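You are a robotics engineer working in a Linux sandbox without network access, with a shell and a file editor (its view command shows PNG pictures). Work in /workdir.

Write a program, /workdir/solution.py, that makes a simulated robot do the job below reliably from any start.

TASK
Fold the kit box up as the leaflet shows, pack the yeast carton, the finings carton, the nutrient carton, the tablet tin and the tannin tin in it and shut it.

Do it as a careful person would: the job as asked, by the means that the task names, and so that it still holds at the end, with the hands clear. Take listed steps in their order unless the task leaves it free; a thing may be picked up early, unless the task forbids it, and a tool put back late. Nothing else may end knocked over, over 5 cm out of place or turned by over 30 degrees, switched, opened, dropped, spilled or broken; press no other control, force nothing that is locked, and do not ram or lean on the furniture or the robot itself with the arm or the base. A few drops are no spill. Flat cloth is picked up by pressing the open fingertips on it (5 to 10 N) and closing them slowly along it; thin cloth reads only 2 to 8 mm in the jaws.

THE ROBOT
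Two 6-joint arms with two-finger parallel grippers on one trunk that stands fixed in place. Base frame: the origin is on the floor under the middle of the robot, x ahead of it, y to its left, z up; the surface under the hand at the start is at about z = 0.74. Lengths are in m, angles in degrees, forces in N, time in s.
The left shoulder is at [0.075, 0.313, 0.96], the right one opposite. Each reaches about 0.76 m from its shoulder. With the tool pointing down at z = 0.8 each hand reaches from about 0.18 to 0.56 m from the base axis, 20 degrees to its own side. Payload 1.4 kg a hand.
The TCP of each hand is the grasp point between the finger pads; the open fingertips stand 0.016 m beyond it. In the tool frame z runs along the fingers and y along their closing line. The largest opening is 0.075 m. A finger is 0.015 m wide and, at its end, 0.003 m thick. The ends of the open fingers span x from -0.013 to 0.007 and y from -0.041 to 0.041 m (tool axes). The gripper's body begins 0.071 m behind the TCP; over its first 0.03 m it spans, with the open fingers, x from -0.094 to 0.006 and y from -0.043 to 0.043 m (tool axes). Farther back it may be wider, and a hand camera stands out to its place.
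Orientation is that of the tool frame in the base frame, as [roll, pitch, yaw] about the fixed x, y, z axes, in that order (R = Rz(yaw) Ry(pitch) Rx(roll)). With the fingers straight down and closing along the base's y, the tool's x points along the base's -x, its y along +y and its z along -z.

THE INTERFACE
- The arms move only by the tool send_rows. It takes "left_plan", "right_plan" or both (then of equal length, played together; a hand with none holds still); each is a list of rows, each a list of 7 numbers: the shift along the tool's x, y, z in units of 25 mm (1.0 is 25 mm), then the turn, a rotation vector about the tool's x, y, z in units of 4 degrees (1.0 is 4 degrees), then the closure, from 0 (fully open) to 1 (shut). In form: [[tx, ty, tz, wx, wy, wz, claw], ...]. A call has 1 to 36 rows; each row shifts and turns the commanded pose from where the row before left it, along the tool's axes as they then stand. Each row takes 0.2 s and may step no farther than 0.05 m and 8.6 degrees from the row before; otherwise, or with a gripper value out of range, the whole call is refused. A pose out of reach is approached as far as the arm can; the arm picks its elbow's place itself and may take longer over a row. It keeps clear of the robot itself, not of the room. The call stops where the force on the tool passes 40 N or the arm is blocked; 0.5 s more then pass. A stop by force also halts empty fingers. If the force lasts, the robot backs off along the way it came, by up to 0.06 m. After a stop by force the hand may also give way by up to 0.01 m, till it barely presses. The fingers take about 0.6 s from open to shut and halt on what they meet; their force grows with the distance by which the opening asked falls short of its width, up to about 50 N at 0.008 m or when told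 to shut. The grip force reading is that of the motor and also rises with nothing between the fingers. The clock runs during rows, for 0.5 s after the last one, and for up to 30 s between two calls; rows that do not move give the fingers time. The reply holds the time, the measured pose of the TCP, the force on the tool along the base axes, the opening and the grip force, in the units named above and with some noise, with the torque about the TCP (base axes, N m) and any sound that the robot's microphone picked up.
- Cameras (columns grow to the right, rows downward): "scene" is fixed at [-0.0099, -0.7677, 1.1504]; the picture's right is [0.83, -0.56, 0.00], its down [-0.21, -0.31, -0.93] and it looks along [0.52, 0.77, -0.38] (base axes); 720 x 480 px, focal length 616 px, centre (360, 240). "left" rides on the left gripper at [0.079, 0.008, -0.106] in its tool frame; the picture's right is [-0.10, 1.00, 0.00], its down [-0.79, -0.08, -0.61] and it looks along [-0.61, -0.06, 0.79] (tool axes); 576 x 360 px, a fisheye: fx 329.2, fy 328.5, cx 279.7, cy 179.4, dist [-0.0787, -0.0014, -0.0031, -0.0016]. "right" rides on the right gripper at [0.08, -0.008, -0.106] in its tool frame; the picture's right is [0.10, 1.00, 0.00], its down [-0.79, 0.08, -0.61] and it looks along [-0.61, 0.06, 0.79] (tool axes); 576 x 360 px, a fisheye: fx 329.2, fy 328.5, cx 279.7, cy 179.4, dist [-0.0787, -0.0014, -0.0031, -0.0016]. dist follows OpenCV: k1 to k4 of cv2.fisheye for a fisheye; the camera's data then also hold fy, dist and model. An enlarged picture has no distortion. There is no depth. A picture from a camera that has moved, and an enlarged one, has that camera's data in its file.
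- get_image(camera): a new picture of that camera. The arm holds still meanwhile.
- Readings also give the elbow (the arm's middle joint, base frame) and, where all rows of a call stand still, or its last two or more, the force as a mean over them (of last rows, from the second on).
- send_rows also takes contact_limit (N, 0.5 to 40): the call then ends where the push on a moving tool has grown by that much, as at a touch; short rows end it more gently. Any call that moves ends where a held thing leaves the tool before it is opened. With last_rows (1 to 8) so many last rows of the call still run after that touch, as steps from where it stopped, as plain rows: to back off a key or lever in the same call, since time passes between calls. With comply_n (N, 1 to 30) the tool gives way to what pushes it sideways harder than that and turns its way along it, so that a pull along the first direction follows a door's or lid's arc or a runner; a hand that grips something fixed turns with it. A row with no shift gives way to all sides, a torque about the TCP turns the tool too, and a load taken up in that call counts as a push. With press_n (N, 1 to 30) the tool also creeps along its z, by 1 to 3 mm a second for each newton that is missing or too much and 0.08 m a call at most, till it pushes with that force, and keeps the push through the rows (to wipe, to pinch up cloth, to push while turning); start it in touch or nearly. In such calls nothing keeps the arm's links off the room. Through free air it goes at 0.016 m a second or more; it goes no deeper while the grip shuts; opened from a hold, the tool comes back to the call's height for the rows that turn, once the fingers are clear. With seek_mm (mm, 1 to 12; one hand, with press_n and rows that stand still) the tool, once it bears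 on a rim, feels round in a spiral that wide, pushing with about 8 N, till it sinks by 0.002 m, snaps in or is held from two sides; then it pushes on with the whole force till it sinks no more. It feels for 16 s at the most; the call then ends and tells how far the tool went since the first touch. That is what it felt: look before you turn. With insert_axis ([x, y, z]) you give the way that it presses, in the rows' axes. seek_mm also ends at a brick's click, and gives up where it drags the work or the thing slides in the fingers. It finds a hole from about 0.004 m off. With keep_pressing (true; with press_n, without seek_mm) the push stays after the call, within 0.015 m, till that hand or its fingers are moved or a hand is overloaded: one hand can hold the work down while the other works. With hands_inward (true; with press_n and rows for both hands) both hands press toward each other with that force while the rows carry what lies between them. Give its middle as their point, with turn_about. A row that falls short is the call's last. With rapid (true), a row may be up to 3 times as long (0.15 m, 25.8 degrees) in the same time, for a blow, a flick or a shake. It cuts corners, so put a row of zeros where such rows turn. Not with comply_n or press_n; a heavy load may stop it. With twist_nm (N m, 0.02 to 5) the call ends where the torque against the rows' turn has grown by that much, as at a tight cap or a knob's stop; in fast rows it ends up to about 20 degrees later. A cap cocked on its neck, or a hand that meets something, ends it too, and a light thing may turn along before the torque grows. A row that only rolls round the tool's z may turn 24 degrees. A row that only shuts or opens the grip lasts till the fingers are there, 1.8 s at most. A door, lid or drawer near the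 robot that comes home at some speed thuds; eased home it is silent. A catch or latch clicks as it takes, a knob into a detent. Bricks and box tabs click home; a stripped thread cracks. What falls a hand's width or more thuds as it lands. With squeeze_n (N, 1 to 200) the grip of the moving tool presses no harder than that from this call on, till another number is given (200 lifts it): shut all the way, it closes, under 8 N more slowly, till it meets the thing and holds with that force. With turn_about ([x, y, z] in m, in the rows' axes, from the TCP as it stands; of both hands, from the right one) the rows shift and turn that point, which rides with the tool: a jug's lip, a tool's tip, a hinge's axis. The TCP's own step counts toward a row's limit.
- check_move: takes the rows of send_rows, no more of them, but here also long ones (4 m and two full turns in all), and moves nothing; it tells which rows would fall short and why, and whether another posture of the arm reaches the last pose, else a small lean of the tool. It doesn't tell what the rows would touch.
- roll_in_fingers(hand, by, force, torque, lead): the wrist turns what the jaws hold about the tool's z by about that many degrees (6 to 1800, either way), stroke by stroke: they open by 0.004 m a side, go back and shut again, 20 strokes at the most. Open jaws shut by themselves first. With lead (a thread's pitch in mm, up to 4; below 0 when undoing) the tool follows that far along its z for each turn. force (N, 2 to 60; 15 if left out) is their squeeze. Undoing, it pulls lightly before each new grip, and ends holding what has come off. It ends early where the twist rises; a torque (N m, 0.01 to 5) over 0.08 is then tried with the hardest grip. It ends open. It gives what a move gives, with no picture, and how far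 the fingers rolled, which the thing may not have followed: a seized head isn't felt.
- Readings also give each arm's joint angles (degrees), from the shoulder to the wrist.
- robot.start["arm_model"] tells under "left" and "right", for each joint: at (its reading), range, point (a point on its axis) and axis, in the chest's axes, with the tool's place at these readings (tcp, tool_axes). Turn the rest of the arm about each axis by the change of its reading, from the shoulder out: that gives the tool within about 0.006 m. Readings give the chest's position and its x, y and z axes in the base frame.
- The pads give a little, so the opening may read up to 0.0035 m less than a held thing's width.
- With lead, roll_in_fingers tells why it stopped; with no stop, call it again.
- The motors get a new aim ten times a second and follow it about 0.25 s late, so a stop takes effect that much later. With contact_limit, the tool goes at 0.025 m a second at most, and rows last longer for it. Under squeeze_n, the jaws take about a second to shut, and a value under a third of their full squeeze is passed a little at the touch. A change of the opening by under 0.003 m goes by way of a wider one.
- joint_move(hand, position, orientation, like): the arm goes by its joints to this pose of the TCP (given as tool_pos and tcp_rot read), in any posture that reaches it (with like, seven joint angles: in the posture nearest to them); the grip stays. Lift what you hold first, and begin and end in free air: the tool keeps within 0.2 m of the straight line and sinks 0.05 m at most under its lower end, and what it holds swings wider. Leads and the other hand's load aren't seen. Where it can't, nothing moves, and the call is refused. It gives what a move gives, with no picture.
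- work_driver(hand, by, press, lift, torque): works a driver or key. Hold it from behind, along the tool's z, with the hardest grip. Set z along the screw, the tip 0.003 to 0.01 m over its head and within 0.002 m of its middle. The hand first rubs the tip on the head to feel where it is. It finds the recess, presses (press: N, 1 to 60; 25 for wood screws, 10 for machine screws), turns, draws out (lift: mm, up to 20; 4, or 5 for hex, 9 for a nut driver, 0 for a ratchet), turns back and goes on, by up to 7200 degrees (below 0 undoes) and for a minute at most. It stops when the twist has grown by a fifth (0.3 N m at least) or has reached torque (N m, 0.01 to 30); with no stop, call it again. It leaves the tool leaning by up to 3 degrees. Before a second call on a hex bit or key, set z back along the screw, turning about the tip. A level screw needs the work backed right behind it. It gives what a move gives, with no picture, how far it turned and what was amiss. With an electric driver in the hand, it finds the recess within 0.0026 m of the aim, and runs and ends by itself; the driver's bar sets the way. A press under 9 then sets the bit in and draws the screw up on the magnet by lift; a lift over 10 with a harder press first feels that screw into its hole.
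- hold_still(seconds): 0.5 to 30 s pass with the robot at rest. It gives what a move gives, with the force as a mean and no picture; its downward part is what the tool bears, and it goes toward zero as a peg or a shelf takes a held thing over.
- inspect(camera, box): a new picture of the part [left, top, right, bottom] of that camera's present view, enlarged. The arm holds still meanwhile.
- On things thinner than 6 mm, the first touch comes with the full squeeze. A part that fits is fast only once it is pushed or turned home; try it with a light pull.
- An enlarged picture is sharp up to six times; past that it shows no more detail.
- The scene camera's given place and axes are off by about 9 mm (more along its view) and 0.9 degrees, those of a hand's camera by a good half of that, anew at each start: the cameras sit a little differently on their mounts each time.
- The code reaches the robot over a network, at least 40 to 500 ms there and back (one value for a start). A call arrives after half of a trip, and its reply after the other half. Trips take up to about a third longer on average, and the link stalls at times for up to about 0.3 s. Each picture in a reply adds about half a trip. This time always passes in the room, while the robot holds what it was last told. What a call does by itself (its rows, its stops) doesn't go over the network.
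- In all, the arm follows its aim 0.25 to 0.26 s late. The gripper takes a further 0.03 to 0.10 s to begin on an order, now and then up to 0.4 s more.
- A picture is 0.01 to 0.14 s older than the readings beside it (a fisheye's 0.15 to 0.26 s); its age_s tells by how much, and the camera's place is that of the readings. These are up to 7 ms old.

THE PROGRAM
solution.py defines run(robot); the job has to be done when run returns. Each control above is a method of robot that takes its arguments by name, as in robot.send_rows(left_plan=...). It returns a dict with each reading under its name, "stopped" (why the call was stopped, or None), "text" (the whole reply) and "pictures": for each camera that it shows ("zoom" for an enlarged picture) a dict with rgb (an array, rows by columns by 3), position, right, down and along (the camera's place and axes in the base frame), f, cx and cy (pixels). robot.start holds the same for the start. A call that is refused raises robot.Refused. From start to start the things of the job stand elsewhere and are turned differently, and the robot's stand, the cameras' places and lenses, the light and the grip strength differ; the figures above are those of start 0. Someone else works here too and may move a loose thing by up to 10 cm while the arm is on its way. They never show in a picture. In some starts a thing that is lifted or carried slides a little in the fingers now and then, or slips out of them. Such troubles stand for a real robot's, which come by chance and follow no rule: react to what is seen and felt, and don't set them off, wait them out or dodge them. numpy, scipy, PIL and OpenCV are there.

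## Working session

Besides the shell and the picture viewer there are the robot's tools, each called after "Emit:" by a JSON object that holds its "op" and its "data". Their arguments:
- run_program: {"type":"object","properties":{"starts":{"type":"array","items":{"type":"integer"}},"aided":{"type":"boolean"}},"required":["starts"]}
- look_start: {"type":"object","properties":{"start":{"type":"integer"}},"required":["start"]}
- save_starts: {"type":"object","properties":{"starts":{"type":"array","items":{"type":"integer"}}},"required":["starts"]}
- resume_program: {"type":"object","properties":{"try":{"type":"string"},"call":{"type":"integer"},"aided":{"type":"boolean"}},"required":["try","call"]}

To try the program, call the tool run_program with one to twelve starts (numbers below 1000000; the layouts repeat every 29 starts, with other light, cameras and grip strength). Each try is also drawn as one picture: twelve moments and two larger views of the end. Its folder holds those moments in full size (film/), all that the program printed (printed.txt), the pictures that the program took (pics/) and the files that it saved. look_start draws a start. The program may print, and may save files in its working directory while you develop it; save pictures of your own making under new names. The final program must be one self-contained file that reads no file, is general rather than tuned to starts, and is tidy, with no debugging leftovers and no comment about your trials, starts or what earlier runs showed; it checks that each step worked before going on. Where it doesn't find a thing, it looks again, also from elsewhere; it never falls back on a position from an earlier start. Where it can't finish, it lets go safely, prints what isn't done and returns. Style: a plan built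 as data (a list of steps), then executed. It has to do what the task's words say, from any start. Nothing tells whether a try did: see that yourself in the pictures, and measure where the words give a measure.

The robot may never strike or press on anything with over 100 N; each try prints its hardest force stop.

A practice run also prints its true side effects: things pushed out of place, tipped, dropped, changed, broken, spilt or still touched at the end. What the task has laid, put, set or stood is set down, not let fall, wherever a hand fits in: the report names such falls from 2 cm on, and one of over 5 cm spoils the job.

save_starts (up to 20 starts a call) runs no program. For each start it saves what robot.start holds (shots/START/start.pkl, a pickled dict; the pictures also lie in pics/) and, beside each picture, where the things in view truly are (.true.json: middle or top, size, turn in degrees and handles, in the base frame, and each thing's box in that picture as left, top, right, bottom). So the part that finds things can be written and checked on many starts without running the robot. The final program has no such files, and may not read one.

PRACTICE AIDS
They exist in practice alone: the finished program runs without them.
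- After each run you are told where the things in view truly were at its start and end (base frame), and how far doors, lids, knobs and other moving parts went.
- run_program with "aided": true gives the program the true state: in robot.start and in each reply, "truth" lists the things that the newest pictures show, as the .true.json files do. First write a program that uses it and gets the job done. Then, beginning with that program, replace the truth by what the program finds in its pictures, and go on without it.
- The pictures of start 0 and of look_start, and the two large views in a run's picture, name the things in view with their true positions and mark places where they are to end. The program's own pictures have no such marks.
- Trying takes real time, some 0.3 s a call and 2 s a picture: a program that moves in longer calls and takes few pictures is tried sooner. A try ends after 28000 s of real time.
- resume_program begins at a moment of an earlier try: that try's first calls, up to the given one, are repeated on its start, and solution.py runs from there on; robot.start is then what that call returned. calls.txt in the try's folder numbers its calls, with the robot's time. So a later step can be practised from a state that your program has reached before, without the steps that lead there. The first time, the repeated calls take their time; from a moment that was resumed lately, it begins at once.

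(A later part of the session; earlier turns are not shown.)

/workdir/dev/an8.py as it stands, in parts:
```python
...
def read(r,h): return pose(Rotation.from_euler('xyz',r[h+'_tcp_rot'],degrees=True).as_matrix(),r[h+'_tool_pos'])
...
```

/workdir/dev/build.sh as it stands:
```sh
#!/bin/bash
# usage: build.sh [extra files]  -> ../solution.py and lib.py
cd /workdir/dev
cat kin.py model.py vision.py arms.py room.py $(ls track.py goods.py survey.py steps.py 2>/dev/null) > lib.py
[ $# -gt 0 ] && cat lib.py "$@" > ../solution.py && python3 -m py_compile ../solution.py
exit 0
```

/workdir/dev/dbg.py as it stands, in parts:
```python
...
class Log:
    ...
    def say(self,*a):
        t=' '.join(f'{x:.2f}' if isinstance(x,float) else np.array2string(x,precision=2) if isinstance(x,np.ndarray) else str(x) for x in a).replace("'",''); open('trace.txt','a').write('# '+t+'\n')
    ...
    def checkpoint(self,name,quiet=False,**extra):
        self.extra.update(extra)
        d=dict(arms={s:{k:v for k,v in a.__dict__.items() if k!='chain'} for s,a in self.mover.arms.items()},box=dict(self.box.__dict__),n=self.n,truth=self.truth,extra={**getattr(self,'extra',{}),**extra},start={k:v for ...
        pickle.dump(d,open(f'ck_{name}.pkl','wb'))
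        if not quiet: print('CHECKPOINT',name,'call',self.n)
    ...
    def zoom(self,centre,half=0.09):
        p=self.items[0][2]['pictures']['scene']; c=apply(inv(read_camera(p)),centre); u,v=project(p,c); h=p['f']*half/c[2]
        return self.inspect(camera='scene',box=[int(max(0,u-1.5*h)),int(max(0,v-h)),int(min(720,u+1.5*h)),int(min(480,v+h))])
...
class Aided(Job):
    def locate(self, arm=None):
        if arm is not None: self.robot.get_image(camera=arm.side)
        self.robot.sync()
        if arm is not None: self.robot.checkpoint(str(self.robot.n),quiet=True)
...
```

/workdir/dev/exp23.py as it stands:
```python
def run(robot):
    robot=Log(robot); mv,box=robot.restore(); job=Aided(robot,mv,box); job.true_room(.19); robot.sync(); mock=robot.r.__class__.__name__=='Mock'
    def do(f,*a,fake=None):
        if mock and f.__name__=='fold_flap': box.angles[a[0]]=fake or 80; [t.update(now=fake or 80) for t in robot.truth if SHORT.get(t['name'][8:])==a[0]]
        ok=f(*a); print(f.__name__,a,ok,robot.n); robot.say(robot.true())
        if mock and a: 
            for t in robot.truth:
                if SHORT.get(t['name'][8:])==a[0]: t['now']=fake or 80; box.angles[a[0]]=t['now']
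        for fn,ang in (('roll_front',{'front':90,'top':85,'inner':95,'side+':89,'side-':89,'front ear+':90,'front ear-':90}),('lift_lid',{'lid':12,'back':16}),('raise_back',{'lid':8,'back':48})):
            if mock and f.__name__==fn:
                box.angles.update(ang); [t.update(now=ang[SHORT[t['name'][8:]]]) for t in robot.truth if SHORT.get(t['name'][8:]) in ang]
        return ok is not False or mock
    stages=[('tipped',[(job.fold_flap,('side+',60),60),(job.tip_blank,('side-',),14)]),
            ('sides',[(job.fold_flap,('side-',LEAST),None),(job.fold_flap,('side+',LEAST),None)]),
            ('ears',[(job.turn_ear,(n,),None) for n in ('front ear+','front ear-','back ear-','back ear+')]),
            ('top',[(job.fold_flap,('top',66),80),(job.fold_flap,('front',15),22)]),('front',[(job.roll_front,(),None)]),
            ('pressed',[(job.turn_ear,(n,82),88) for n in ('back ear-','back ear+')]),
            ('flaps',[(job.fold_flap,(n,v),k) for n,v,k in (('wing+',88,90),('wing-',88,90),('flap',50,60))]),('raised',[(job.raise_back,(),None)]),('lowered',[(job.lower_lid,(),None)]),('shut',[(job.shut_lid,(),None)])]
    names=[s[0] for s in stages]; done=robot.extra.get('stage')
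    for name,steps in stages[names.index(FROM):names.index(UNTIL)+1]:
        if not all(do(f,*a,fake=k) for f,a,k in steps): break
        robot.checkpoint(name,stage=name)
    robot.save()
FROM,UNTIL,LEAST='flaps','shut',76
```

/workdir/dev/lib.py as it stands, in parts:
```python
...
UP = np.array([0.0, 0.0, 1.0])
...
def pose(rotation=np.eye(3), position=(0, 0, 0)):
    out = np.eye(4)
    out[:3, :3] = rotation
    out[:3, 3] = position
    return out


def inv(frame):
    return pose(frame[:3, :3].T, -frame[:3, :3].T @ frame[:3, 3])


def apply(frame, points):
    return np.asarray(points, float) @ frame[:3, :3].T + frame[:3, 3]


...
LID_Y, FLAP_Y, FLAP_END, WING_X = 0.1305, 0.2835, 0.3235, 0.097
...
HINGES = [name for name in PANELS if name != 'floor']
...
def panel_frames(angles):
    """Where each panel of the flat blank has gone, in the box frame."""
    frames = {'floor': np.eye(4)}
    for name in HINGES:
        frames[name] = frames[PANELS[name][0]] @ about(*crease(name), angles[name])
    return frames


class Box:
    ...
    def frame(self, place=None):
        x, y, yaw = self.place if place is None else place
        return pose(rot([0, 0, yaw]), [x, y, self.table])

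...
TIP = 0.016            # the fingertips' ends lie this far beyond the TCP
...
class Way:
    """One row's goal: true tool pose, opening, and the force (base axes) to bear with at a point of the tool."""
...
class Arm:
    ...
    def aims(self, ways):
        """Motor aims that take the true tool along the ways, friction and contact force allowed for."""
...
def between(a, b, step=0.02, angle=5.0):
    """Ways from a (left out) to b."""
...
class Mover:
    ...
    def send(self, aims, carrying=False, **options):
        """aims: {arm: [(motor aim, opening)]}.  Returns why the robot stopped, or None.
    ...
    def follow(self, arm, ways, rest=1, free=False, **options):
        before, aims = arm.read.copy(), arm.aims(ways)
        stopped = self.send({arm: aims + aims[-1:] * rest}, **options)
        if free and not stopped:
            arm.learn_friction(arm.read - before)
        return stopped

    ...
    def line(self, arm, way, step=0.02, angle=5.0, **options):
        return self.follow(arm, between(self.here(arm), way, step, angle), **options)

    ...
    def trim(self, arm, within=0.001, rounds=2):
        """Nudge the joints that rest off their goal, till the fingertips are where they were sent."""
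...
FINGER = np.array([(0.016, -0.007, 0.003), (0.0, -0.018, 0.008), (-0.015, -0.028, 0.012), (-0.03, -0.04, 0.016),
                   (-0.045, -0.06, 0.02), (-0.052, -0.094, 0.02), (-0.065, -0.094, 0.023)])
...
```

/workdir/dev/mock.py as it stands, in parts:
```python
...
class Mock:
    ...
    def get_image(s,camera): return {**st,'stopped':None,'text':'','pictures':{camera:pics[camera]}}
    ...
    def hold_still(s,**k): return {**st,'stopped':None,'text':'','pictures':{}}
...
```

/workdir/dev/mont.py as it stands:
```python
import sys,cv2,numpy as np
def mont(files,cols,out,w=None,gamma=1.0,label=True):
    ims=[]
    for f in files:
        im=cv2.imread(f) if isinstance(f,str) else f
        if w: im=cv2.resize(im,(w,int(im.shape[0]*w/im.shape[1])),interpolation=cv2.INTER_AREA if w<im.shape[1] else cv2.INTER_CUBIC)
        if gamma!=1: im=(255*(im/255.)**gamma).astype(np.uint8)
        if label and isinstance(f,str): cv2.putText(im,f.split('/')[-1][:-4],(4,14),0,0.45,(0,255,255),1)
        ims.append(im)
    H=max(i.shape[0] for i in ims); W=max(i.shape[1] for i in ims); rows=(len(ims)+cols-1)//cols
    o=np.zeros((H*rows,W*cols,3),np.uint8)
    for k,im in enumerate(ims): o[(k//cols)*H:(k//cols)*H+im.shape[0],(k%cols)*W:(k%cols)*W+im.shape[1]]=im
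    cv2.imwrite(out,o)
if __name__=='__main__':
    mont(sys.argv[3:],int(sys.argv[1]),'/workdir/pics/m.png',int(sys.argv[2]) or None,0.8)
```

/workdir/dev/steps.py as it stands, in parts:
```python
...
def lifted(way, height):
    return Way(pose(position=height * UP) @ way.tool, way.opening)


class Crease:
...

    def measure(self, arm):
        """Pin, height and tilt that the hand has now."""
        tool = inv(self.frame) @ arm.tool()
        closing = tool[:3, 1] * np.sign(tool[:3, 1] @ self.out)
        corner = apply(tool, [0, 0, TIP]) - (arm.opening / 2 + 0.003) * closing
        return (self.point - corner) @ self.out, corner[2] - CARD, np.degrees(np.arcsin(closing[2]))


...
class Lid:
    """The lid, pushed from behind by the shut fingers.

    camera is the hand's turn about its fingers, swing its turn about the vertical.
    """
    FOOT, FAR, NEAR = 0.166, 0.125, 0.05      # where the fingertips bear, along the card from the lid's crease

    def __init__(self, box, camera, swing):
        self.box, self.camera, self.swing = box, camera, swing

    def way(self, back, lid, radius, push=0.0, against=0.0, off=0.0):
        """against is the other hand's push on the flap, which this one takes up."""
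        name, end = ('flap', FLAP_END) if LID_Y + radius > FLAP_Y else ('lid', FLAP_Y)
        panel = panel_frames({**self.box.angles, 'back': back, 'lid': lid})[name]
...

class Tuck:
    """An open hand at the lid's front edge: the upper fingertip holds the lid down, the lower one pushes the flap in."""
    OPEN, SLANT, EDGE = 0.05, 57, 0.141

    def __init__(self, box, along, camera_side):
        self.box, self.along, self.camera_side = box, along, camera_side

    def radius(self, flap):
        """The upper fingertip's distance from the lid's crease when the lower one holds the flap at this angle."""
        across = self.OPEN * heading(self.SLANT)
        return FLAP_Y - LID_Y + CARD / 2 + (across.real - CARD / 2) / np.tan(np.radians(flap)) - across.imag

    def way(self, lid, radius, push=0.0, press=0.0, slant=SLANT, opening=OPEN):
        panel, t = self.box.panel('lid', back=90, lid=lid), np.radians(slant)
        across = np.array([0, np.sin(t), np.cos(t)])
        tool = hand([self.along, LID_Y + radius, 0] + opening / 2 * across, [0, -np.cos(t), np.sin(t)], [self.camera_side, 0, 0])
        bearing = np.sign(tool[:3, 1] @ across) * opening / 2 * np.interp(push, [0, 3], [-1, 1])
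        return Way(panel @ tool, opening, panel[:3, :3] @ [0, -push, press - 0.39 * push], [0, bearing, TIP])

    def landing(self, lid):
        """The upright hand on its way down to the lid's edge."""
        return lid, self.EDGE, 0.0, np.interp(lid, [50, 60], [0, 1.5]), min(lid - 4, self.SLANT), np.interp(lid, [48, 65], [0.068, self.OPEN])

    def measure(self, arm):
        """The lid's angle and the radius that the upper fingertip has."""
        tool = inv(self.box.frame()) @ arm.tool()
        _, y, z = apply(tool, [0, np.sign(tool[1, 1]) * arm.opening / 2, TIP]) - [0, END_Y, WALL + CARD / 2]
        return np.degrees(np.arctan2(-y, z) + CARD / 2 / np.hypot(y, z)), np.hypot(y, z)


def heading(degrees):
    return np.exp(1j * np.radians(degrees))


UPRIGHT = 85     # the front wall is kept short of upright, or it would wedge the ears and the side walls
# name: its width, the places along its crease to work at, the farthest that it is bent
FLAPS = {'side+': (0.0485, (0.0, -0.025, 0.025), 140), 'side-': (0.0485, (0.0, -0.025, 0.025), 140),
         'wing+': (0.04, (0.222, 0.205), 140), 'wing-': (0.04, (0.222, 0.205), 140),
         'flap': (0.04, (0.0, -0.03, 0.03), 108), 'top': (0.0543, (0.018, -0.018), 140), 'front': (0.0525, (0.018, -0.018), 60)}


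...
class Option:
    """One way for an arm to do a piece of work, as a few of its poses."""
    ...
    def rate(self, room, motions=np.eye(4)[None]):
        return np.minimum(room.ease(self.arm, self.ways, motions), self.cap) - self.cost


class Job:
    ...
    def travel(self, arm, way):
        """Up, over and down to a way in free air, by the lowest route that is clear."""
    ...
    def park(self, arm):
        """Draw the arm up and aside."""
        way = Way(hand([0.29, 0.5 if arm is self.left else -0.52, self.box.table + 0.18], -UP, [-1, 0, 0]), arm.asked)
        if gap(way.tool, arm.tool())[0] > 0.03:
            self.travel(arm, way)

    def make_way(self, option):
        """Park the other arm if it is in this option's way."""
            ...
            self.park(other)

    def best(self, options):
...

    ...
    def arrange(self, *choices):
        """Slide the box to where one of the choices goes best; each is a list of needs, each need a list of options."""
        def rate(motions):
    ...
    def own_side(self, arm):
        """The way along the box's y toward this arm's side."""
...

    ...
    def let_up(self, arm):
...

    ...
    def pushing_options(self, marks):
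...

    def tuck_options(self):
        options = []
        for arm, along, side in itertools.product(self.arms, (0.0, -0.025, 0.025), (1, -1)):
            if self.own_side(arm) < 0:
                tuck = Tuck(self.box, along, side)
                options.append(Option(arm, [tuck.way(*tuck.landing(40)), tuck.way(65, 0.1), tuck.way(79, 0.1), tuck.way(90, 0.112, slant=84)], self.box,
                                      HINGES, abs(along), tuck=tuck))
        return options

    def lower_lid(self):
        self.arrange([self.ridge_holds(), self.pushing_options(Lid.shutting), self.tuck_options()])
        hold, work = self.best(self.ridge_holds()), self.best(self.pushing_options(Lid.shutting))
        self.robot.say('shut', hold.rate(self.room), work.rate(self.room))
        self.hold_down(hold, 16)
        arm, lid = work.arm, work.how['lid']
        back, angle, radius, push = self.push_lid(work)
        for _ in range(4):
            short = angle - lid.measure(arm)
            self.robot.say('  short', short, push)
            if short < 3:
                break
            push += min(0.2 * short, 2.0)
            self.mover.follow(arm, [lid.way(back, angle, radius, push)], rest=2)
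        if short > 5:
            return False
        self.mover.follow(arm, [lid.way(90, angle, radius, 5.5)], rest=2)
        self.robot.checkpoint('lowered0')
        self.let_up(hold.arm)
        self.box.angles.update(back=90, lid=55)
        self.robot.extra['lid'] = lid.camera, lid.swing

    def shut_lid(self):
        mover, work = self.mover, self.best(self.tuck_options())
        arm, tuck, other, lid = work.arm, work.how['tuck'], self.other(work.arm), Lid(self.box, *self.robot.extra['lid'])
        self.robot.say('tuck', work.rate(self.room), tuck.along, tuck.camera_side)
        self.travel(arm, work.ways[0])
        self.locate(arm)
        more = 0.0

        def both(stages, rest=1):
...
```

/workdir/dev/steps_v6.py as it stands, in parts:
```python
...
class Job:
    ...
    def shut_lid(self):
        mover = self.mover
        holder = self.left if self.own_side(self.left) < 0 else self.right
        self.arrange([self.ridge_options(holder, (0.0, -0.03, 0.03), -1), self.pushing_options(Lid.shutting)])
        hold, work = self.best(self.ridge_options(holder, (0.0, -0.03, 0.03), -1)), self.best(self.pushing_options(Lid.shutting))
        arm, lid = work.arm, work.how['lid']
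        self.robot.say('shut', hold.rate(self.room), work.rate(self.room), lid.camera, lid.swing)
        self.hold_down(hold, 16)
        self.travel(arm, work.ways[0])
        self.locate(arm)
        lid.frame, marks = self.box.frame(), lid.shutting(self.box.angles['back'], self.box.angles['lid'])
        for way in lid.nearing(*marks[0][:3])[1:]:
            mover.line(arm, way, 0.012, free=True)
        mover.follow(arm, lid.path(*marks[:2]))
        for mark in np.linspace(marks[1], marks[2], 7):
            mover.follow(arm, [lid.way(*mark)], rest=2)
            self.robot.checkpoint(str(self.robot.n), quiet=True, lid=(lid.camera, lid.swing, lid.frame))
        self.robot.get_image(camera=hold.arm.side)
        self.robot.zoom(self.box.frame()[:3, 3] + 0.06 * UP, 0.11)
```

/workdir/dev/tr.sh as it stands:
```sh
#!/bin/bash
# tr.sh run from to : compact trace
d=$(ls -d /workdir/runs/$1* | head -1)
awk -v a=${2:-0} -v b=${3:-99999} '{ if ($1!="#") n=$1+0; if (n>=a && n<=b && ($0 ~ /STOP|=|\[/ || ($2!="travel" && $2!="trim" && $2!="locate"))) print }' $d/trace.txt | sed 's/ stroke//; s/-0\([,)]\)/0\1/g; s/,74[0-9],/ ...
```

```bash
cd /workdir/dev; ./tr.sh 069 636 654 170; ./tr.sh 069 705 745 215; ls ../runs/069_start12/film ../runs/069_start12/pics | tail -22
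```

```text
636 overfold R(-93,218,70) m(-3,-4,7) z(-1,-1) F(-2,0,-1) o74.9 g0
637 overfold R(-88,216,20) m(0,-6,-4) z(-22,-2) F(-2,0,-1) o74.9 g0
638 overfold R(-88,218,18) m(-1,-4,-1) z(-23,-1) F(2,-2,21) o74.6 g0
639 overfold R(-69,217,14) m(0,-6,-2) z(-37,-1) F(2,-2,18) o37.7 g0 wing-=121
640 squeeze R(-69,217,11) m(-5,-6,-1) z(-35,-2) F(5,-3,22) o25.8 g0 wing-=138
641 squeeze R(-75,219,13) m(-11,-4,4) z(-28,-2) F(-3,1,10) o19.6 g1 wing-=150 STOP row 8 (right hand): the arm was blocked
642 squeeze R(-82,217,4) m(-14,-6,-1) z(-17,-3) F(-1,0,19) o17.5 g1 box=362,-157,-175,0 wing-=135
643 overfold R(-99,215,61) m(-1,-3,-2) z(0,-1) F(3,-1,0) o74.8 g0 box=372,-162,-174,0 wing-=88
645 overfold R(-85,218,52) m(6,-4,-11) z(2,-1) F(-2,1,0) o74.8 g0
646 overfold R(-84,222,25) m(3,0,0) z(-23,0) F(-1,0,-1) o74.8 g0
647 overfold R(-85,221,18) m(2,-1,-1) z(-24,0) F(1,-1,21) o74.1 g0
648 overfold R(-67,219,15) m(2,-4,-1) z(-35,-1) F(1,-1,19) o41.7 g0 box=370,-161,-174,0 wing-=118
649 squeeze R(-73,222,16) m(-7,-3,4) z(-30,-1) F(-4,2,10) o31.2 g1 box=368,-160,-174,0 wing-=133 STOP row 8 (right hand): the arm was blocked
650 squeeze R(-73,218,6) m(-5,-5,-2) z(-20,-2) F(-1,0,19) o25.9 g0 wing-=137
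651 squeeze R(-73,219,3) m(-5,-5,-2) z(-11,-2) F(2,0,23) o22.9 g0 wing-=155
652 overfold R(-99,221,62) m(1,-1,-1) z(1,-1) F(3,0,0) o74.7 g0 wing-=90
# {box: (367, -161, 742, -175.0, 0), side+: 88.7, front ear+: 89.6, back ear+: 94.1, front: 89.5, top: 80.8, inner: 98.3, wing+: 90.6, side-: 90.1, flap: 61.9, wing-: 90.
# {box: (367, -161, 742, -175.0, 0), side+: 88.7, front ear+: 89.6, back ear+: 94.1, front: 89.5, top: 80.8, inner: 98.3, wing+: 90.6, side-: 90.1, flap: 61.9, wing-: 90.
# arrange [0.01] [0.07] [40. 60.  0.] -20.00
710 hold_down L(15,-64,52) m(-1,0,-1) z(0,55) F(-1,-1,17) o0.1 g41 top=90 inner=90
# push [0.15] 0.00 90 0
713 push_lid R(0,266,110) m(0,-2,0) z(0,-55) F(0,-1,1) o0.2 g0
714 push_lid R(-2,222,107) m(-2,-1,2) z(0,-55) F(-1,1,-1) o0.2 g0
715 push_lid R(-4,157,159) m(-4,-1,2) z(0,-54) F(-1,2,0) o0.2 g0 top=91 inner=88 lid=9
716 push_lid R(-4,61,104) m(-4,-6,5) z(0,-46) F(1,2,4) o0.2 g0 back=91 lid=22
717 push_lid R(-3,45,89) m(-2,-4,-1) z(0,-41) F(1,2,4) o0.2 g1 lid=45
718 push_lid R(-2,36,72) m(-1,-1,-5) z(-1,-35) F(1,1,3) o0.2 g0 lid=67
#   short -11.98 6.50
719 lower_lid R(0,38,75) m(1,-2,-3) z(0,-35) F(-1,-1,1) o0.2 g0 lid=63
720 let_up L(7,-92,114) m(-7,3,2) z(-1,56) F(-1,1,-1) o0.1 g41 flap=54 lid=60
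# {box: (367, -37, 741, 175.0, 0), side+: 89.4, front ear+: 90.2, back ear+: 94.0, front: 89.4, top: 91.8, inner: 87.4, back: 90.6, wing+: 90.5, side-: 89.9, flap: 54.4, lid: 60.4, wing-: 90.0, back ear-: 94.4, fron
# tuck [0.15] 0.00 1
725 shut_lid L(1,-65,127) m(1,-4,-7) z(1,3) F(-2,2,0) o62.4 g0
726 both L(3,-77,97) m(3,-7,-11) z(1,6) F(-3,1,0) o50.5 g0 R(1,44,67) m(1,5,-8) z(0,-33) F(2,2,4) o0.2 g0 lid=70
727 both L(-4,-39,99) m(-4,7,2) z(-1,10) F(2,-4,0) o50.7 g1 R(1,43,66) m(1,2,-9) z(0,-34) F(2,4,3) o0.2 g1 box=367,-34,175,0 flap=57 lid=73
728 both L(-9,34,107) m(-12,55,16) z(-3,19) F(2,-7,1) o49.8 g0 R(1,41,69) m(-2,-12,-5) z(-1,-36) F(1,5,2) o0.2 g0 box=371,-22,175,0 lid=67
#   short -27.38 32.49
729 both L(-10,33,107) m(-13,55,16) z(-3,19) F(3,-4,1) o50.2 g0 R(1,42,69) m(-2,-12,-5) z(-1,-36) F(2,2,1) o0.2 g0
#   short -27.48 33.00
730 both L(-11,23,101) m(-14,44,10) z(-3,16) F(2,-1,0) o50.4 g0 R(0,42,70) m(-3,-11,-5) z(-1,-36) F(1,0,3) o0.2 g0
#   short -27.12 42.26
731 both L(-7,5,97) m(-11,27,6) z(-3,12) F(2,-1,0) o50.4 g0 R(-1,44,69) m(-4,-9,-6) z(-1,-36) F(1,0,2) o0.2 g0
732 both L(-6,-1,74) m(2,7,0) z(1,17) F(-2,1,2) o50.4 g1 R(-11,67,57) m(-4,0,-12) z(-1,-33) F(1,-1,1) o0.2 g0 box=362,-4,175,0 lid=82
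733 both L(-5,-3,71) m(2,8,9) z(1,24) F(-2,1,3) o50.4 g0 R(-11,67,55) m(-3,2,-9) z(-1,-33) F(-1,0,3) o0.2 g0 flap=44 lid=85
734 both L(-16,-13,67) m(-7,6,0) z(-1,14) F(2,1,3) o50.1 g0 R(-11,69,55) m(-3,2,-9) z(-2,-33) F(-1,-1,3) o0.2 g0 flap=42
735 both L(-8,-37,63) m(1,-7,-10) z(1,-6) F(2,-1,1) o72.0 g0 R(-11,70,55) m(-3,2,-8) z(-1,-33) F(0,2,6) o0.2 g0 box=361,-2,176,0 flap=49
736 both L(-7,-43,55) m(2,-12,7) z(0,2) F(-2,3,16) o71.6 g0 R(-11,70,54) m(-4,4,-1) z(-2,-33) F(0,2,10) o0.2 g0 flap=32
737 let_up R(-4,90,123) m(6,0,2) z(-1,-33) F(1,0,-1) o0.2 g0 flap=33
738 shut_lid L(-7,-43,55) m(3,-11,7) z(0,3) F(-1,0,9) o72.2 g0
739 let_up L(-12,-43,125) m(-4,2,0) z(0,3) F(1,-1,-1) o72.1 g1 be+=89 back=81 flap=53 lid=60 be-=90
740 shut_lid hold_still
742 zoom inspect
# {box: (360, -1, 741, 176.0, 0), side+: 89.4, front ear+: 90.2, back ear+: 88.9, front: 89.4, top: 91.4, inner: 87.7, back: 80.4, wing+: 90.4, side-: 89.8, flap: 52.8, lid: 60.0, wing-: 90.0, back ear-: 89.6, front
728_right.json
728_right.png
739_right.json
739_right.png
745_right.json
745_right.png
755_right.json
755_right.png
757_right.json
757_right.png
766_right.json
766_right.png
781_right.json
781_right.png
789_right.json
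789_right.png
801_left.json
801_left.png
819_left.json
819_left.png
820_zoom.json
820_zoom.png
```

```bash
cd /workdir/dev; python3 mont.py 2 720 ../runs/069_start12/pics/801_left.png ../runs/069_start12/pics/819_left.png ../runs/069_start12/pics/820_zoom.png ../runs/069_start12/pics/789_right.png; ./tr.sh 069 654 704 150 | grep -v hold_down | head -30
```

```text
656 take_wall R(108,-5,24) m(6,-5,0) z(0,-1) F(0,0,1) o30.0 g0
658 squeeze R(101,-1,23) m(1,-1,-1) z(-1,0) F(0,0,1) o2.4 g20 box=365,-162,-175,0
659 slide R(101,1,28) m(0,0,1) z(-1,0) F(0,2,0) o2.4 g20 box=406,-100,165,0
660 trim R(101,-1,25) m(0,-1,0) z(-1,0) F(-2,-2,0) o2.4 g20 box=406,-101,165,0
661 leave_wal R(102,0,22) m(1,-1,-2) z(-1,-1) F(-1,-1,0) o29.4 g0 box=406,-101,165,0
662 leave_wal R(100,-1,75) m(-2,-1,1) z(-1,0) F(0,0,-1) o29.4 g0
# push [0.06] 0.00 90 0
670 push_lid R(2,347,10) m(2,2,-3) z(-1,-55) F(1,-1,2) o0.0 g0
671 push_lid R(8,299,10) m(8,-1,2) z(0,-56) F(-1,1,-2) o0.0 g0
672 push_lid R(3,289,17) m(3,-4,6) z(0,-56) F(-1,5,-1) o0.0 g0 flap=68
673 push_lid R(2,258,108) m(2,-6,3) z(1,-56) F(-2,3,0) o0.0 g0 back=18 lid=14
674 push_lid R(-1,198,174) m(-2,-2,2) z(0,-55) F(-1,3,0) o0.0 g0 back=41
675 raise_bac R(2,266,100) m(2,3,-7) z(1,-54) F(1,0,0) o0.0 g0 back=20 flap=74 lid=3
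676 raise_bac R(2,271,100) m(2,0,-7) z(1,-54) F(2,-1,0) o0.0 g0 flap=65
677 raise_bac R(2,318,112) m(2,2,1) z(0,-55) F(1,-2,1) o0.0 g0 back=12 flap=62
678 raise_bac R(1,316,161) m(1,0,0) z(0,-54) F(1,0,-1) o0.0 g0
# push [0.15] 0.00 90 0
682 push_lid R(2,309,23) m(2,-2,0) z(0,-55) F(2,-1,1) o0.0 g0
683 push_lid R(2,265,17) m(2,-1,-1) z(0,-56) F(-2,1,-2) o0.0 g0 lid=-1
684 push_lid R(-3,154,163) m(-3,-4,6) z(0,-54) F(-2,2,0) o0.0 g0 back=59 lid=10
685 push_lid R(1,56,107) m(0,-11,9) z(1,-47) F(0,3,5) o0.0 g0 back=91 lid=24
686 raise_bac R(-1,202,127) m(-1,1,0) z(0,-55) F(2,-1,0) o0.0 g0 back=41 lid=8
687 raise_bac R(0,207,122) m(0,-1,0) z(0,-55) F(2,-1,0) o0.0 g0 back=39
688 raise_bac R(0,254,128) m(-1,1,0) z(0,-55) F(1,-2,0) o0.0 g0 be+=94
689 raise_bac R(0,253,179) m(0,1,1) z(0,-55) F(1,-1,-1) o0.0 g0
691 let_up L(1,5,70) m(-4,3,0) z(1,31) F(0,1,-1) o0.1 g41
# {box: (406, -101, 741, 165.0, 0), side+: 88.7, front ear+: 89.6, back ear+: 94.0, front: 89.5, top: 80.8, inner: 98.2, back: 38.8, wing+: 90.5, side
# arrange [-0.24] [0.15] [-40.  60.   0.] 10.00
696 take_wall R(106,-4,27) m(4,-4,3) z(-1,-1) F(-1,0,1) o29.9 g0
699 squeeze R(102,-1,23) m(0,-1,-1) z(-1,0) F(0,0,1) o2.5 g59
```

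View /workdir/pics/m.png

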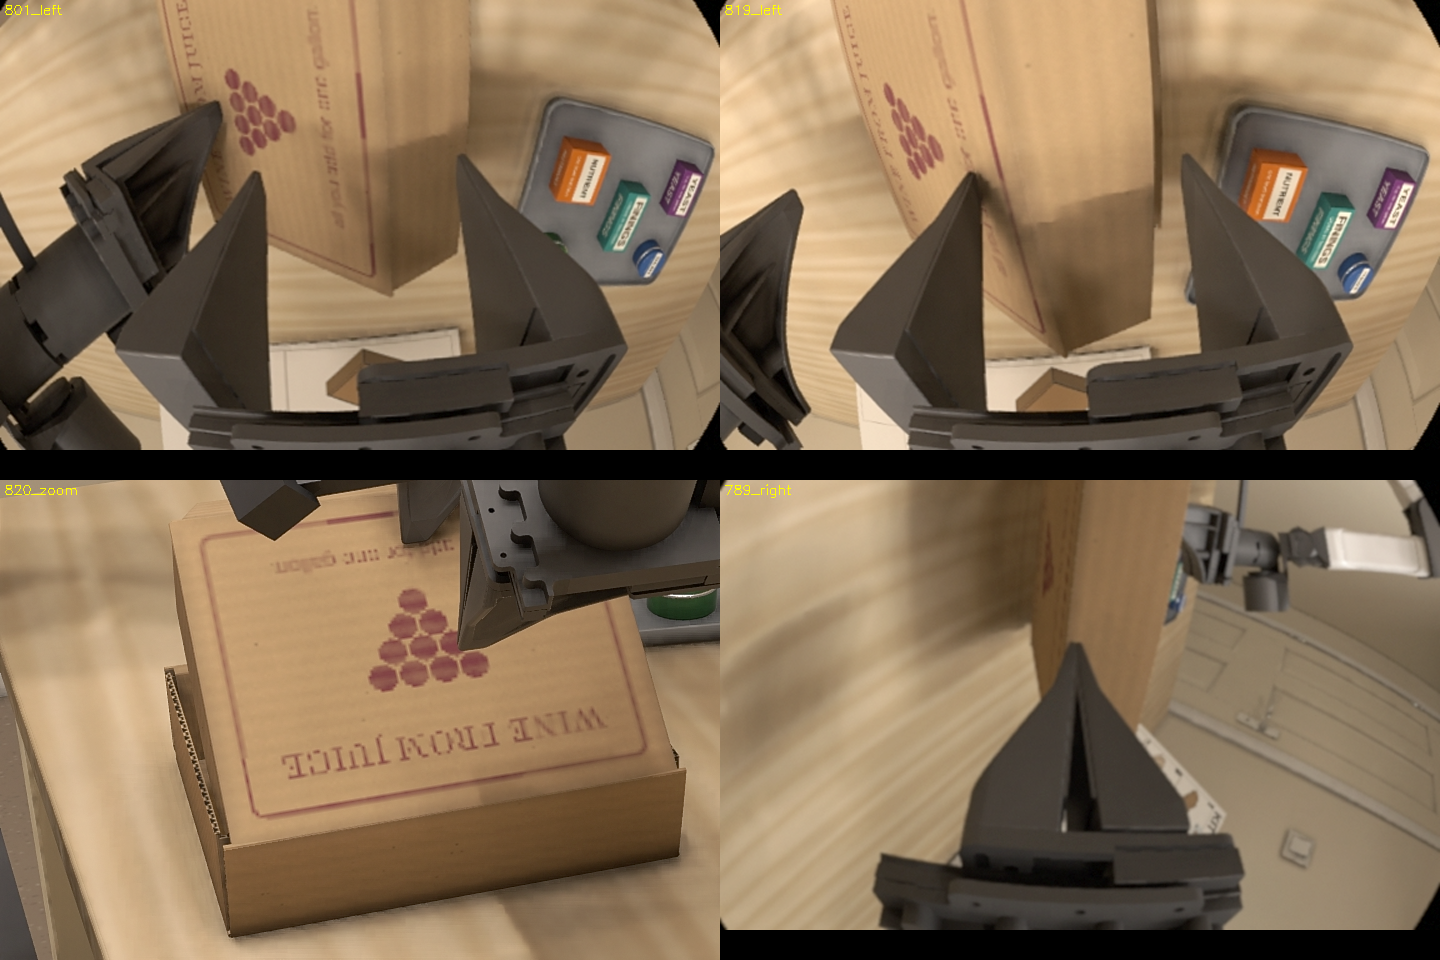

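```bash
cd /workdir/dev
cp steps.py steps_v7.py
python3 - <<'E'
s=open('steps.py').read()
a=s.index('class Tuck:'); b=s.index('def heading(')
s=s[:a]+'''class Tuck:
    """The back of one finger catches the flap's edge and carries it down behind the front wall, like a shoehorn.

    Places in the cross-section are complex numbers, y + iz.
    """
    OPEN, CATCH, RADIUS, LOWEST = 0.04, 0.011, 0.146, -5
    HINGE = 0.085 + 0.0503j

    def __init__(self, box, along, camera_side):
        self.box, self.along, self.camera_side = box, along, camera_side
        self.more = 0.0      # learnt push, on top of the expected one
        self.take()

    def take(self):
        frames = panel_frames(self.box.angles)
        self.frame = self.box.frame()
        self.corner = complex(*apply(frames['back'], [0, LID_Y, 0])[1:])
        self.first = self.polar(complex(*apply(frames['flap'], [0, FLAP_END, 0.001])[1:]))

    def polar(self, point):
        return abs(point - self.HINGE), np.degrees(np.angle(-np.conj(point - self.HINGE)))

    def finger(self, point, lean, opening, depth, force):
        """The finger on the side that the hand points to, with its back on this point, depth short of its end."""
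        down, across = heading(lean - 90), heading(lean) * (1 if opening else -1)
        tip = point + depth * down - (opening / 2 + np.interp(depth, TIP - FINGER[:, 0], FINGER[:, 2])) * across
        tool = hand([self.along, tip.real, tip.imag], [0, down.real, down.imag], [self.camera_side, 0, 0])
        return Way(self.frame @ tool, opening, self.frame[:3, :3] @ [0, force.real, force.imag],
                   [0, np.sign(tool[1, 1]) * opening / 2, TIP - depth])

    def stage(self, share):
        """The flap edge's radius and elevation about the lid's crease at this share of the way, and the force on it."""
        radius, elevation = self.first
        bent = 1 - (1 - share) ** 2.5
        elevation += (self.LOWEST - elevation) * share
        force = ((7.5 + self.more) * bent - 2.5j * share) * heading(-elevation)
        return radius + (self.RADIUS - radius) * bent, elevation, force

    def way(self, share, off=0.0):
        radius, elevation, force = self.stage(share)
        return self.finger(self.HINGE - (radius + off) * heading(-elevation), np.clip(29 - elevation, 0, 30), self.OPEN, self.CATCH, force)

    def seated(self, lift=0.0, press=0.0):
        """The finger between the flap and the front wall."""
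        return self.finger(-0.0655 + 0.038j + lift * heading(108), 18, self.OPEN, self.CATCH, -1j * press)

    def backstop(self, push=0.0, off=0.0):
        return self.finger(self.corner + off, -12, 0.0, 0.016, -push * (1 + 0.6j))

    def measure(self, arm):
        """The radius and elevation that the finger's catching point has."""
        tool = inv(self.frame) @ arm.tool()
        return self.polar(complex(*apply(tool, [0, np.sign(tool[1, 1]) * (arm.opening / 2 + 0.0064), TIP - self.CATCH])[1:]))


'''+s[b:]
a=s.index('    def tuck_options(self):'); b=s.index('    def lower_lid(')
s=s[:a]+'''    def tuck_options(self):
        tucks, stops = [], []
        for arm, along, side in itertools.product(self.arms, (0.0, -0.025, 0.025), (1, -1)):
            tuck = Tuck(self.box, along, side)
            if self.own_side(arm) < 0:
                tucks.append(Option(arm, [lifted(tuck.way(0, 0.015), 0.03), tuck.way(0.4), tuck.way(1), tuck.seated()], self.box, HINGES, abs(along), tuck=tuck))
            else:
                stops.append(Option(arm, [lifted(tuck.backstop(off=0.015), 0.04), tuck.backstop()], self.box, HINGES, abs(along), tuck=tuck))
        return tucks, stops

'''+s[b:]
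s=s.replace("self.pushing_options(Lid.shutting), self.tuck_options()])","self.pushing_options(Lid.shutting)])")
a=s.index('    def shut_lid(self):')
s=s[:a]+'''    def tuck_flap(self):
        mover = self.mover
        self.arrange([*self.tuck_options(), self.pushing_options(Lid.pressing)])
        work = self.best(self.tuck_options()[0])
        stop = self.best([o for o in self.tuck_options()[1] if o.how['tuck'].along == work.how['tuck'].along])
        arm, tuck, other, behind = work.arm, work.how['tuck'], stop.arm, stop.how['tuck']
        self.robot.say('tuck', work.rate(self.room), stop.rate(self.room), tuck.along, tuck.camera_side, behind.camera_side)
        self.make_way(stop)
        self.travel(other, stop.ways[0])
        self.locate(other)
        behind.take()
        mover.line(other, behind.backstop(off=0.01), 0.012, free=True)
        mover.line(other, behind.backstop(off=0.002), 0.004, free=True)
        mover.trim(other, 0.002)
        self.travel(arm, work.ways[0])
        self.locate(arm)
        tuck.take()
        mover.line(arm, tuck.way(0, 0.012), 0.012, free=True)
        mover.trim(arm, 0.002)
        mover.line(arm, tuck.way(0), 0.004)

        def both(ways, pushes):
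            mover.send({hand: hand.aims(rows + rows[-1:]) for hand, rows in ((arm, ways), (other, [behind.backstop(push) for push in pushes]))})

        def carry(shares):
            both([tuck.way(share) for share in shares], [tuck.stage(share)[2].real for share in shares])
            shift = (inv(behind.backstop().tool) @ other.tool())[1, 3] * np.sign(behind.backstop().tool[:3, 1] @ self.box.frame()[:3, 1])
            tuck.frame = self.box.frame() @ pose(position=(0, shift + 0.005 * shares[-1], 0))
            short = tuck.measure(arm)[0] - tuck.stage(shares[-1])[0]
            self.robot.say('   share', shares[-1], 'shift', shift * 1000, 'short', short * 1000, 'elev', tuck.measure(arm)[1], tuck.stage(shares[-1])[1], tuck.more)
            tuck.more = np.clip(tuck.more + 250 * short, -4, 5)
            return short
        marks = (0, 0.2, 0.4, 0.6, 0.72)
        for a, b in zip(marks, marks[1:]):
            short = carry(np.linspace(a, b, 6)[1:])
        for _ in range(3):
            if short > 0.003:
                short = carry([marks[-1]] * 2)
        carry(np.linspace(marks[-1], 1, 7)[1:])
        both(between(tuck.way(1), tuck.seated(press=3), 0.001), np.linspace(tuck.stage(1)[2].real, 0, len(between(tuck.way(1), tuck.seated(), 0.001)) + 1)[1:])
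        self.robot.checkpoint('horned')
        mover.line(other, behind.backstop(off=0.01))
        mover.line(other, lifted(behind.backstop(off=0.01), 0.07), free=True)
        self.box.angles.update(back=87, lid=83, flap=100)
        press = self.best(self.pushing_options(Lid.pressing))
        lid = press.how['lid']
        self.travel(other, lifted(lid.way(90, 80, lid.TOP), 0.02))
        mover.follow(other, [lid.way(90, angle, lid.TOP, push) for angle, push in ((76, 0), (79, 0), (82, 3), (84, 6), (86, 10), (88, 14))], rest=3)
        mover.follow(arm, [tuck.seated(lift, press) for lift, press in ((0.002, -4), (0.008, -6), (0.015, -5), (0.024, 0), (0.035, 0), (0.06, 0))])
        mover.follow(other, [lid.way(90, 90, lid.TOP, 18)], rest=3)
        mover.follow(other, [lid.way(90, 90, lid.TOP, push) for push in (10, 4, 0)])
        self.let_up(other)
        self.robot.get_image(camera=arm.side)
        self.robot.hold_still(seconds=20)
        self.locate(arm)
        for hand in self.arms:
            self.park(hand)
        self.robot.zoom(self.box.frame()[:3, 3] + 0.03 * UP, 0.11)
'''
s=s.replace("    FOOT, FAR, NEAR = 0.166, 0.125, 0.05 ","    FOOT, FAR, NEAR, TOP = 0.166, 0.125, 0.05, 0.095 ")
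s=s.replace("""    def measure(self, arm):
        \"\"\"The angle at which the fingertips hold the lid""","""    def pressing(self):
        return [(90, 75, self.TOP, 0), (90, 90, self.TOP, 0)]

    def measure(self, arm):
        \"\"\"The angle at which the fingertips hold the lid""")
open('steps.py','w').write(s)
s=open('exp23.py').read()
s=s.replace("job.shut_lid","job.tuck_flap").replace("FROM,UNTIL,LEAST='flaps','shut',76","FROM,UNTIL,LEAST='shut','shut',76")
open('exp23.py','w').write(s)
E
./ck.sh runs/069_start12 shut; ./build.sh dbg.py state.py exp23.py; timeout 500 python3 mock.py runs/069_start12 742 | tail -8; cat mock.py | head -40; ls /tmp/mock* 2>/dev/null
```

```text
resume at call 742
CHECKPOINT horned call 775
tuck_flap () None 790
CHECKPOINT shut call 790
mock calls 41
"""dry run of ../solution.py against a kinematic mock: mock.py runs/xxx call"""
import sys,pickle,os,runpy,copy,numpy as np
from scipy.spatial.transform import Rotation as R
items=pickle.load(open(f'/workdir/{sys.argv[1]}/log.pkl','rb'))
idx=int(sys.argv[2]) if len(sys.argv)>2 else len(items)-1
st={}
first=int(open(f'/workdir/{sys.argv[1]}/trace.txt').read().replace('#','\n#').split('\n')[0].split()[0] if 0 else [l for l in open(f'/workdir/{sys.argv[1]}/trace.txt') if l[0]!='#'][0].split()[0]) if os.path.exists(f'/workdir/{sys.argv[1]}/trace.txt') else 1
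idx-=first-1
for it in items[:idx+1]: st.update({k:v for k,v in it[2].items() if k!='pictures'})
pics=copy.deepcopy(items[0][2]['pictures'])
for c,p in pics.items(): p['rgb']=np.full((480,720,3) if c=='scene' else (360,576,3),100,np.uint8)
class Mock:
    class Refused(Exception): pass
    start={**st,'pictures':pics}; n=0
    def send_rows(s,left_plan=None,right_plan=None,**kw):
        for side,plan in (('left',left_plan),('right',right_plan)):
            if not plan: continue
            assert len(plan)<=36
            p=np.array(st[side+'_tool_pos'],float); r=R.from_euler('xyz',st[side+'_tcp_rot'],degrees=True)
            for row in plan:
                assert np.linalg.norm(row[:3])<=2 and np.linalg.norm(row[3:6])*4<=8.6,row
                p=p+r.apply(np.array(row[:3])*.025); r=r*R.from_rotvec(np.array(row[3:6])*4,degrees=True)
            st[side+'_tool_pos']=list(p); st[side+'_tcp_rot']=list(r.as_euler('xyz',degrees=True)); st[side+'_opening']=.075*(1-plan[-1][6])
        s.n+=1
        return {**st,'stopped':None,'text':'','pictures':{}}
    def get_image(s,camera): return {**st,'stopped':None,'text':'','pictures':{camera:pics[camera]}}
    def inspect(s,camera,box): return {**st,'stopped':None,'text':'','pictures':{'zoom':pics[camera]}}
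    def hold_still(s,**k): return {**st,'stopped':None,'text':'','pictures':{}}
    joint_move=hold_still
os.makedirs('/tmp/mock',exist_ok=True); os.chdir('/tmp/mock'); os.system('rm -f trace.txt')
m=Mock(); runpy.run_path('/workdir/solution.py')['run'](m); print('mock calls',m.n)
ck_1001.pkl
ck_1011.pkl
ck_1013.pkl
ck_1022.pkl
ck_1032.pkl
ck_1034.pkl
ck_1043.pkl
ck_1053.pkl
ck_1055.pkl
ck_1064.pkl
ck_1074.pkl
ck_1076.pkl
ck_1085.pkl
ck_1095.pkl
ck_1097.pkl
ck_1106.pkl
ck_1116.pkl
ck_1118.pkl
ck_1127.pkl
ck_1137.pkl
ck_1139.pkl
ck_1148.pkl
ck_1152.pkl
ck_1161.pkl
ck_1170.pkl
ck_1179.pkl
ck_1183.pkl
ck_1192.pkl
ck_1201.pkl
ck_1210.pkl
ck_1214.pkl
ck_1223.pkl
ck_1232.pkl
ck_1241.pkl
ck_1245.pkl
ck_1254.pkl
ck_1263.pkl
ck_1272.pkl
ck_1276.pkl
ck_1285.pkl
ck_1294.pkl
ck_162.pkl
ck_168.pkl
ck_175.pkl
ck_176.pkl
ck_181.pkl
ck_182.pkl
ck_188.pkl
ck_190.pkl
ck_194.pkl
ck_196.pkl
ck_202.pkl
ck_204.pkl
ck_208.pkl
ck_210.pkl
ck_215.pkl
ck_216.pkl
ck_218.pkl
ck_221.pkl
ck_222.pkl
ck_224.pkl
ck_228.pkl
ck_230.pkl
ck_232.pkl
ck_234.pkl
ck_236.pkl
ck_238.pkl
ck_243.pkl
ck_244.pkl
ck_245.pkl
ck_247.pkl
ck_249.pkl
ck_250.pkl
ck_251.pkl
ck_253.pkl
ck_256.pkl
ck_257.pkl
ck_258.pkl
ck_261.pkl
ck_262.pkl
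ck_263.pkl
ck_264.pkl
ck_267.pkl
ck_269.pkl
ck_270.pkl
ck_271.pkl
ck_275.pkl
ck_276.pkl
ck_277.pkl
ck_281.pkl
ck_282.pkl
ck_283.pkl
ck_284.pkl
ck_288.pkl
ck_289.pkl
ck_290.pkl
ck_295.pkl
ck_296.pkl
ck_297.pkl
ck_301.pkl
ck_302.pkl
ck_303.pkl
ck_308.pkl
ck_309.pkl
ck_310.pkl
ck_313.pkl
ck_314.pkl
ck_315.pkl
ck_316.pkl
ck_317.pkl
ck_320.pkl
ck_321.pkl
ck_322.pkl
ck_323.pkl
ck_329.pkl
ck_330.pkl
ck_331.pkl
ck_334.pkl
ck_335.pkl
ck_336.pkl
ck_337.pkl
ck_338.pkl
ck_343.pkl
ck_344.pkl
ck_345.pkl
ck_347.pkl
ck_348.pkl
ck_349.pkl
ck_351.pkl
ck_352.pkl
ck_356.pkl
ck_357.pkl
ck_358.pkl
ck_360.pkl
ck_362.pkl
ck_363.pkl
ck_364.pkl
ck_365.pkl
ck_366.pkl
ck_370.pkl
ck_371.pkl
ck_372.pkl
ck_373.pkl
ck_374.pkl
ck_375.pkl
ck_376.pkl
ck_377.pkl
ck_379.pkl
ck_381.pkl
ck_382.pkl
ck_383.pkl
ck_384.pkl
ck_385.pkl
ck_387.pkl
ck_388.pkl
ck_390.pkl
ck_391.pkl
ck_392.pkl
ck_393.pkl
ck_394.pkl
ck_395.pkl
ck_397.pkl
ck_398.pkl
ck_399.pkl
ck_400.pkl
ck_401.pkl
ck_402.pkl
ck_403.pkl
ck_406.pkl
ck_407.pkl
ck_410.pkl
ck_411.pkl
ck_412.pkl
ck_413.pkl
ck_417.pkl
ck_418.pkl
ck_419.pkl
ck_421.pkl
ck_423.pkl
ck_424.pkl
ck_425.pkl
ck_426.pkl
ck_428.pkl
ck_429.pkl
ck_430.pkl
ck_431.pkl
ck_432.pkl
ck_433.pkl
ck_435.pkl
ck_437.pkl
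ck_438.pkl
ck_439.pkl
ck_441.pkl
ck_443.pkl
ck_444.pkl
ck_445.pkl
ck_446.pkl
ck_447.pkl
ck_448.pkl
ck_449.pkl
ck_451.pkl
ck_453.pkl
ck_455.pkl
ck_456.pkl
ck_457.pkl
ck_458.pkl
ck_460.pkl
ck_463.pkl
ck_465.pkl
ck_466.pkl
ck_467.pkl
ck_469.pkl
ck_470.pkl
ck_472.pkl
ck_473.pkl
ck_474.pkl
ck_475.pkl
ck_476.pkl
ck_477.pkl
ck_478.pkl
ck_480.pkl
ck_482.pkl
ck_483.pkl
ck_484.pkl
ck_485.pkl
ck_487.pkl
ck_488.pkl
ck_489.pkl
ck_491.pkl
ck_492.pkl
ck_495.pkl
ck_496.pkl
ck_498.pkl
ck_499.pkl
ck_500.pkl
ck_501.pkl
ck_502.pkl
ck_505.pkl
ck_506.pkl
ck_508.pkl
ck_509.pkl
ck_510.pkl
ck_513.pkl
ck_514.pkl
ck_515.pkl
ck_517.pkl
ck_518.pkl
ck_519.pkl
ck_521.pkl
ck_523.pkl
ck_527.pkl
ck_528.pkl
ck_529.pkl
ck_530.pkl
ck_532.pkl
ck_533.pkl
ck_535.pkl
ck_536.pkl
ck_537.pkl
ck_538.pkl
ck_540.pkl
ck_542.pkl
ck_543.pkl
ck_544.pkl
ck_547.pkl
ck_548.pkl
ck_549.pkl
ck_550.pkl
ck_551.pkl
ck_553.pkl
ck_555.pkl
ck_557.pkl
ck_558.pkl
ck_559.pkl
ck_560.pkl
ck_561.pkl
ck_562.pkl
ck_563.pkl
ck_564.pkl
ck_565.pkl
ck_566.pkl
ck_567.pkl
ck_569.pkl
ck_571.pkl
ck_573.pkl
ck_575.pkl
ck_577.pkl
ck_578.pkl
ck_580.pkl
ck_581.pkl
ck_585.pkl
ck_586.pkl
ck_588.pkl
ck_589.pkl
ck_590.pkl
ck_591.pkl
ck_592.pkl
ck_594.pkl
ck_595.pkl
ck_596.pkl
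ck_598.pkl
ck_601.pkl
ck_603.pkl
ck_610.pkl
ck_611.pkl
ck_613.pkl
ck_614.pkl
ck_615.pkl
ck_617.pkl
ck_619.pkl
ck_622.pkl
ck_623.pkl
ck_624.pkl
ck_625.pkl
ck_628.pkl
ck_629.pkl
ck_631.pkl
ck_635.pkl
ck_638.pkl
ck_640.pkl
ck_642.pkl
ck_643.pkl
ck_644.pkl
ck_645.pkl
ck_648.pkl
ck_649.pkl
ck_651.pkl
ck_652.pkl
ck_653.pkl
ck_658.pkl
ck_659.pkl
ck_661.pkl
ck_663.pkl
ck_665.pkl
ck_667.pkl
ck_668.pkl
ck_669.pkl
ck_670.pkl
ck_673.pkl
ck_675.pkl
ck_678.pkl
ck_679.pkl
ck_683.pkl
ck_684.pkl
ck_685.pkl
ck_687.pkl
ck_690.pkl
ck_691.pkl
ck_693.pkl
ck_694.pkl
ck_697.pkl
ck_698.pkl
ck_699.pkl
ck_701.pkl
ck_703.pkl
ck_705.pkl
ck_709.pkl
ck_714.pkl
ck_715.pkl
ck_719.pkl
ck_722.pkl
ck_725.pkl
ck_726.pkl
ck_728.pkl
ck_732.pkl
ck_734.pkl
ck_735.pkl
ck_738.pkl
ck_740.pkl
ck_744.pkl
ck_745.pkl
ck_746.pkl
ck_747.pkl
ck_752.pkl
ck_753.pkl
ck_754.pkl
ck_755.pkl
ck_758.pkl
ck_759.pkl
ck_760.pkl
ck_761.pkl
ck_762.pkl
ck_763.pkl
ck_764.pkl
ck_765.pkl
ck_769.pkl
ck_778.pkl
ck_786.pkl
ck_790.pkl
ck_794.pkl
ck_803.pkl
ck_815.pkl
ck_819.pkl
ck_828.pkl
ck_840.pkl
ck_844.pkl
ck_853.pkl
ck_864.pkl
ck_866.pkl
ck_875.pkl
ck_885.pkl
ck_887.pkl
ck_896.pkl
ck_906.pkl
ck_908.pkl
ck_917.pkl
ck_927.pkl
ck_929.pkl
ck_938.pkl
ck_948.pkl
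ck_950.pkl
ck_959.pkl
ck_969.pkl
ck_971.pkl
ck_980.pkl
ck_990.pkl
ck_992.pkl
ck_curl.pkl
ck_ears.pkl
ck_flaps.pkl
ck_front.pkl
ck_horned.pkl
ck_inner.pkl
ck_lift.pkl
ck_lifted.pkl
ck_lowered.pkl
ck_lowered0.pkl
ck_pressed.pkl
ck_pushed.pkl
ck_raised.pkl
ck_shut.pkl
ck_sides.pkl
ck_tipped.pkl
ck_top.pkl
log.pkl
trace.txt
```

```bash
rm -f /tmp/mock/ck_*; grep '^#' /tmp/mock/trace.txt | cut -c1-120 | head -12
```

```text
# arrange [0.07] [0.15] [  0. -30.   0.] 0.00
# tuck [0.07] [0.12] 0.03 1 1
#    share 0.20 shift -7.77 short -22.12 elev 26.36 23.11 0.00
#    share 0.40 shift -5.21 short -10.02 elev 12.16 16.08 -4.00
#    share 0.60 shift -8.26 short -14.83 elev 5.18 9.05 -4.00
#    share 0.72 shift -9.61 short -12.57 elev 0.68 4.84 -4.00
#    share 1.00 shift -11.78 short -12.43 elev -9.77 -5.00 -4.00
# {box: (360, -1, 741, 176.0, 0), side+: 89.4, front ear+: 90.2, back ear+: 88.9, front: 89.4, top: 91.4, inner: 87.7, b
```

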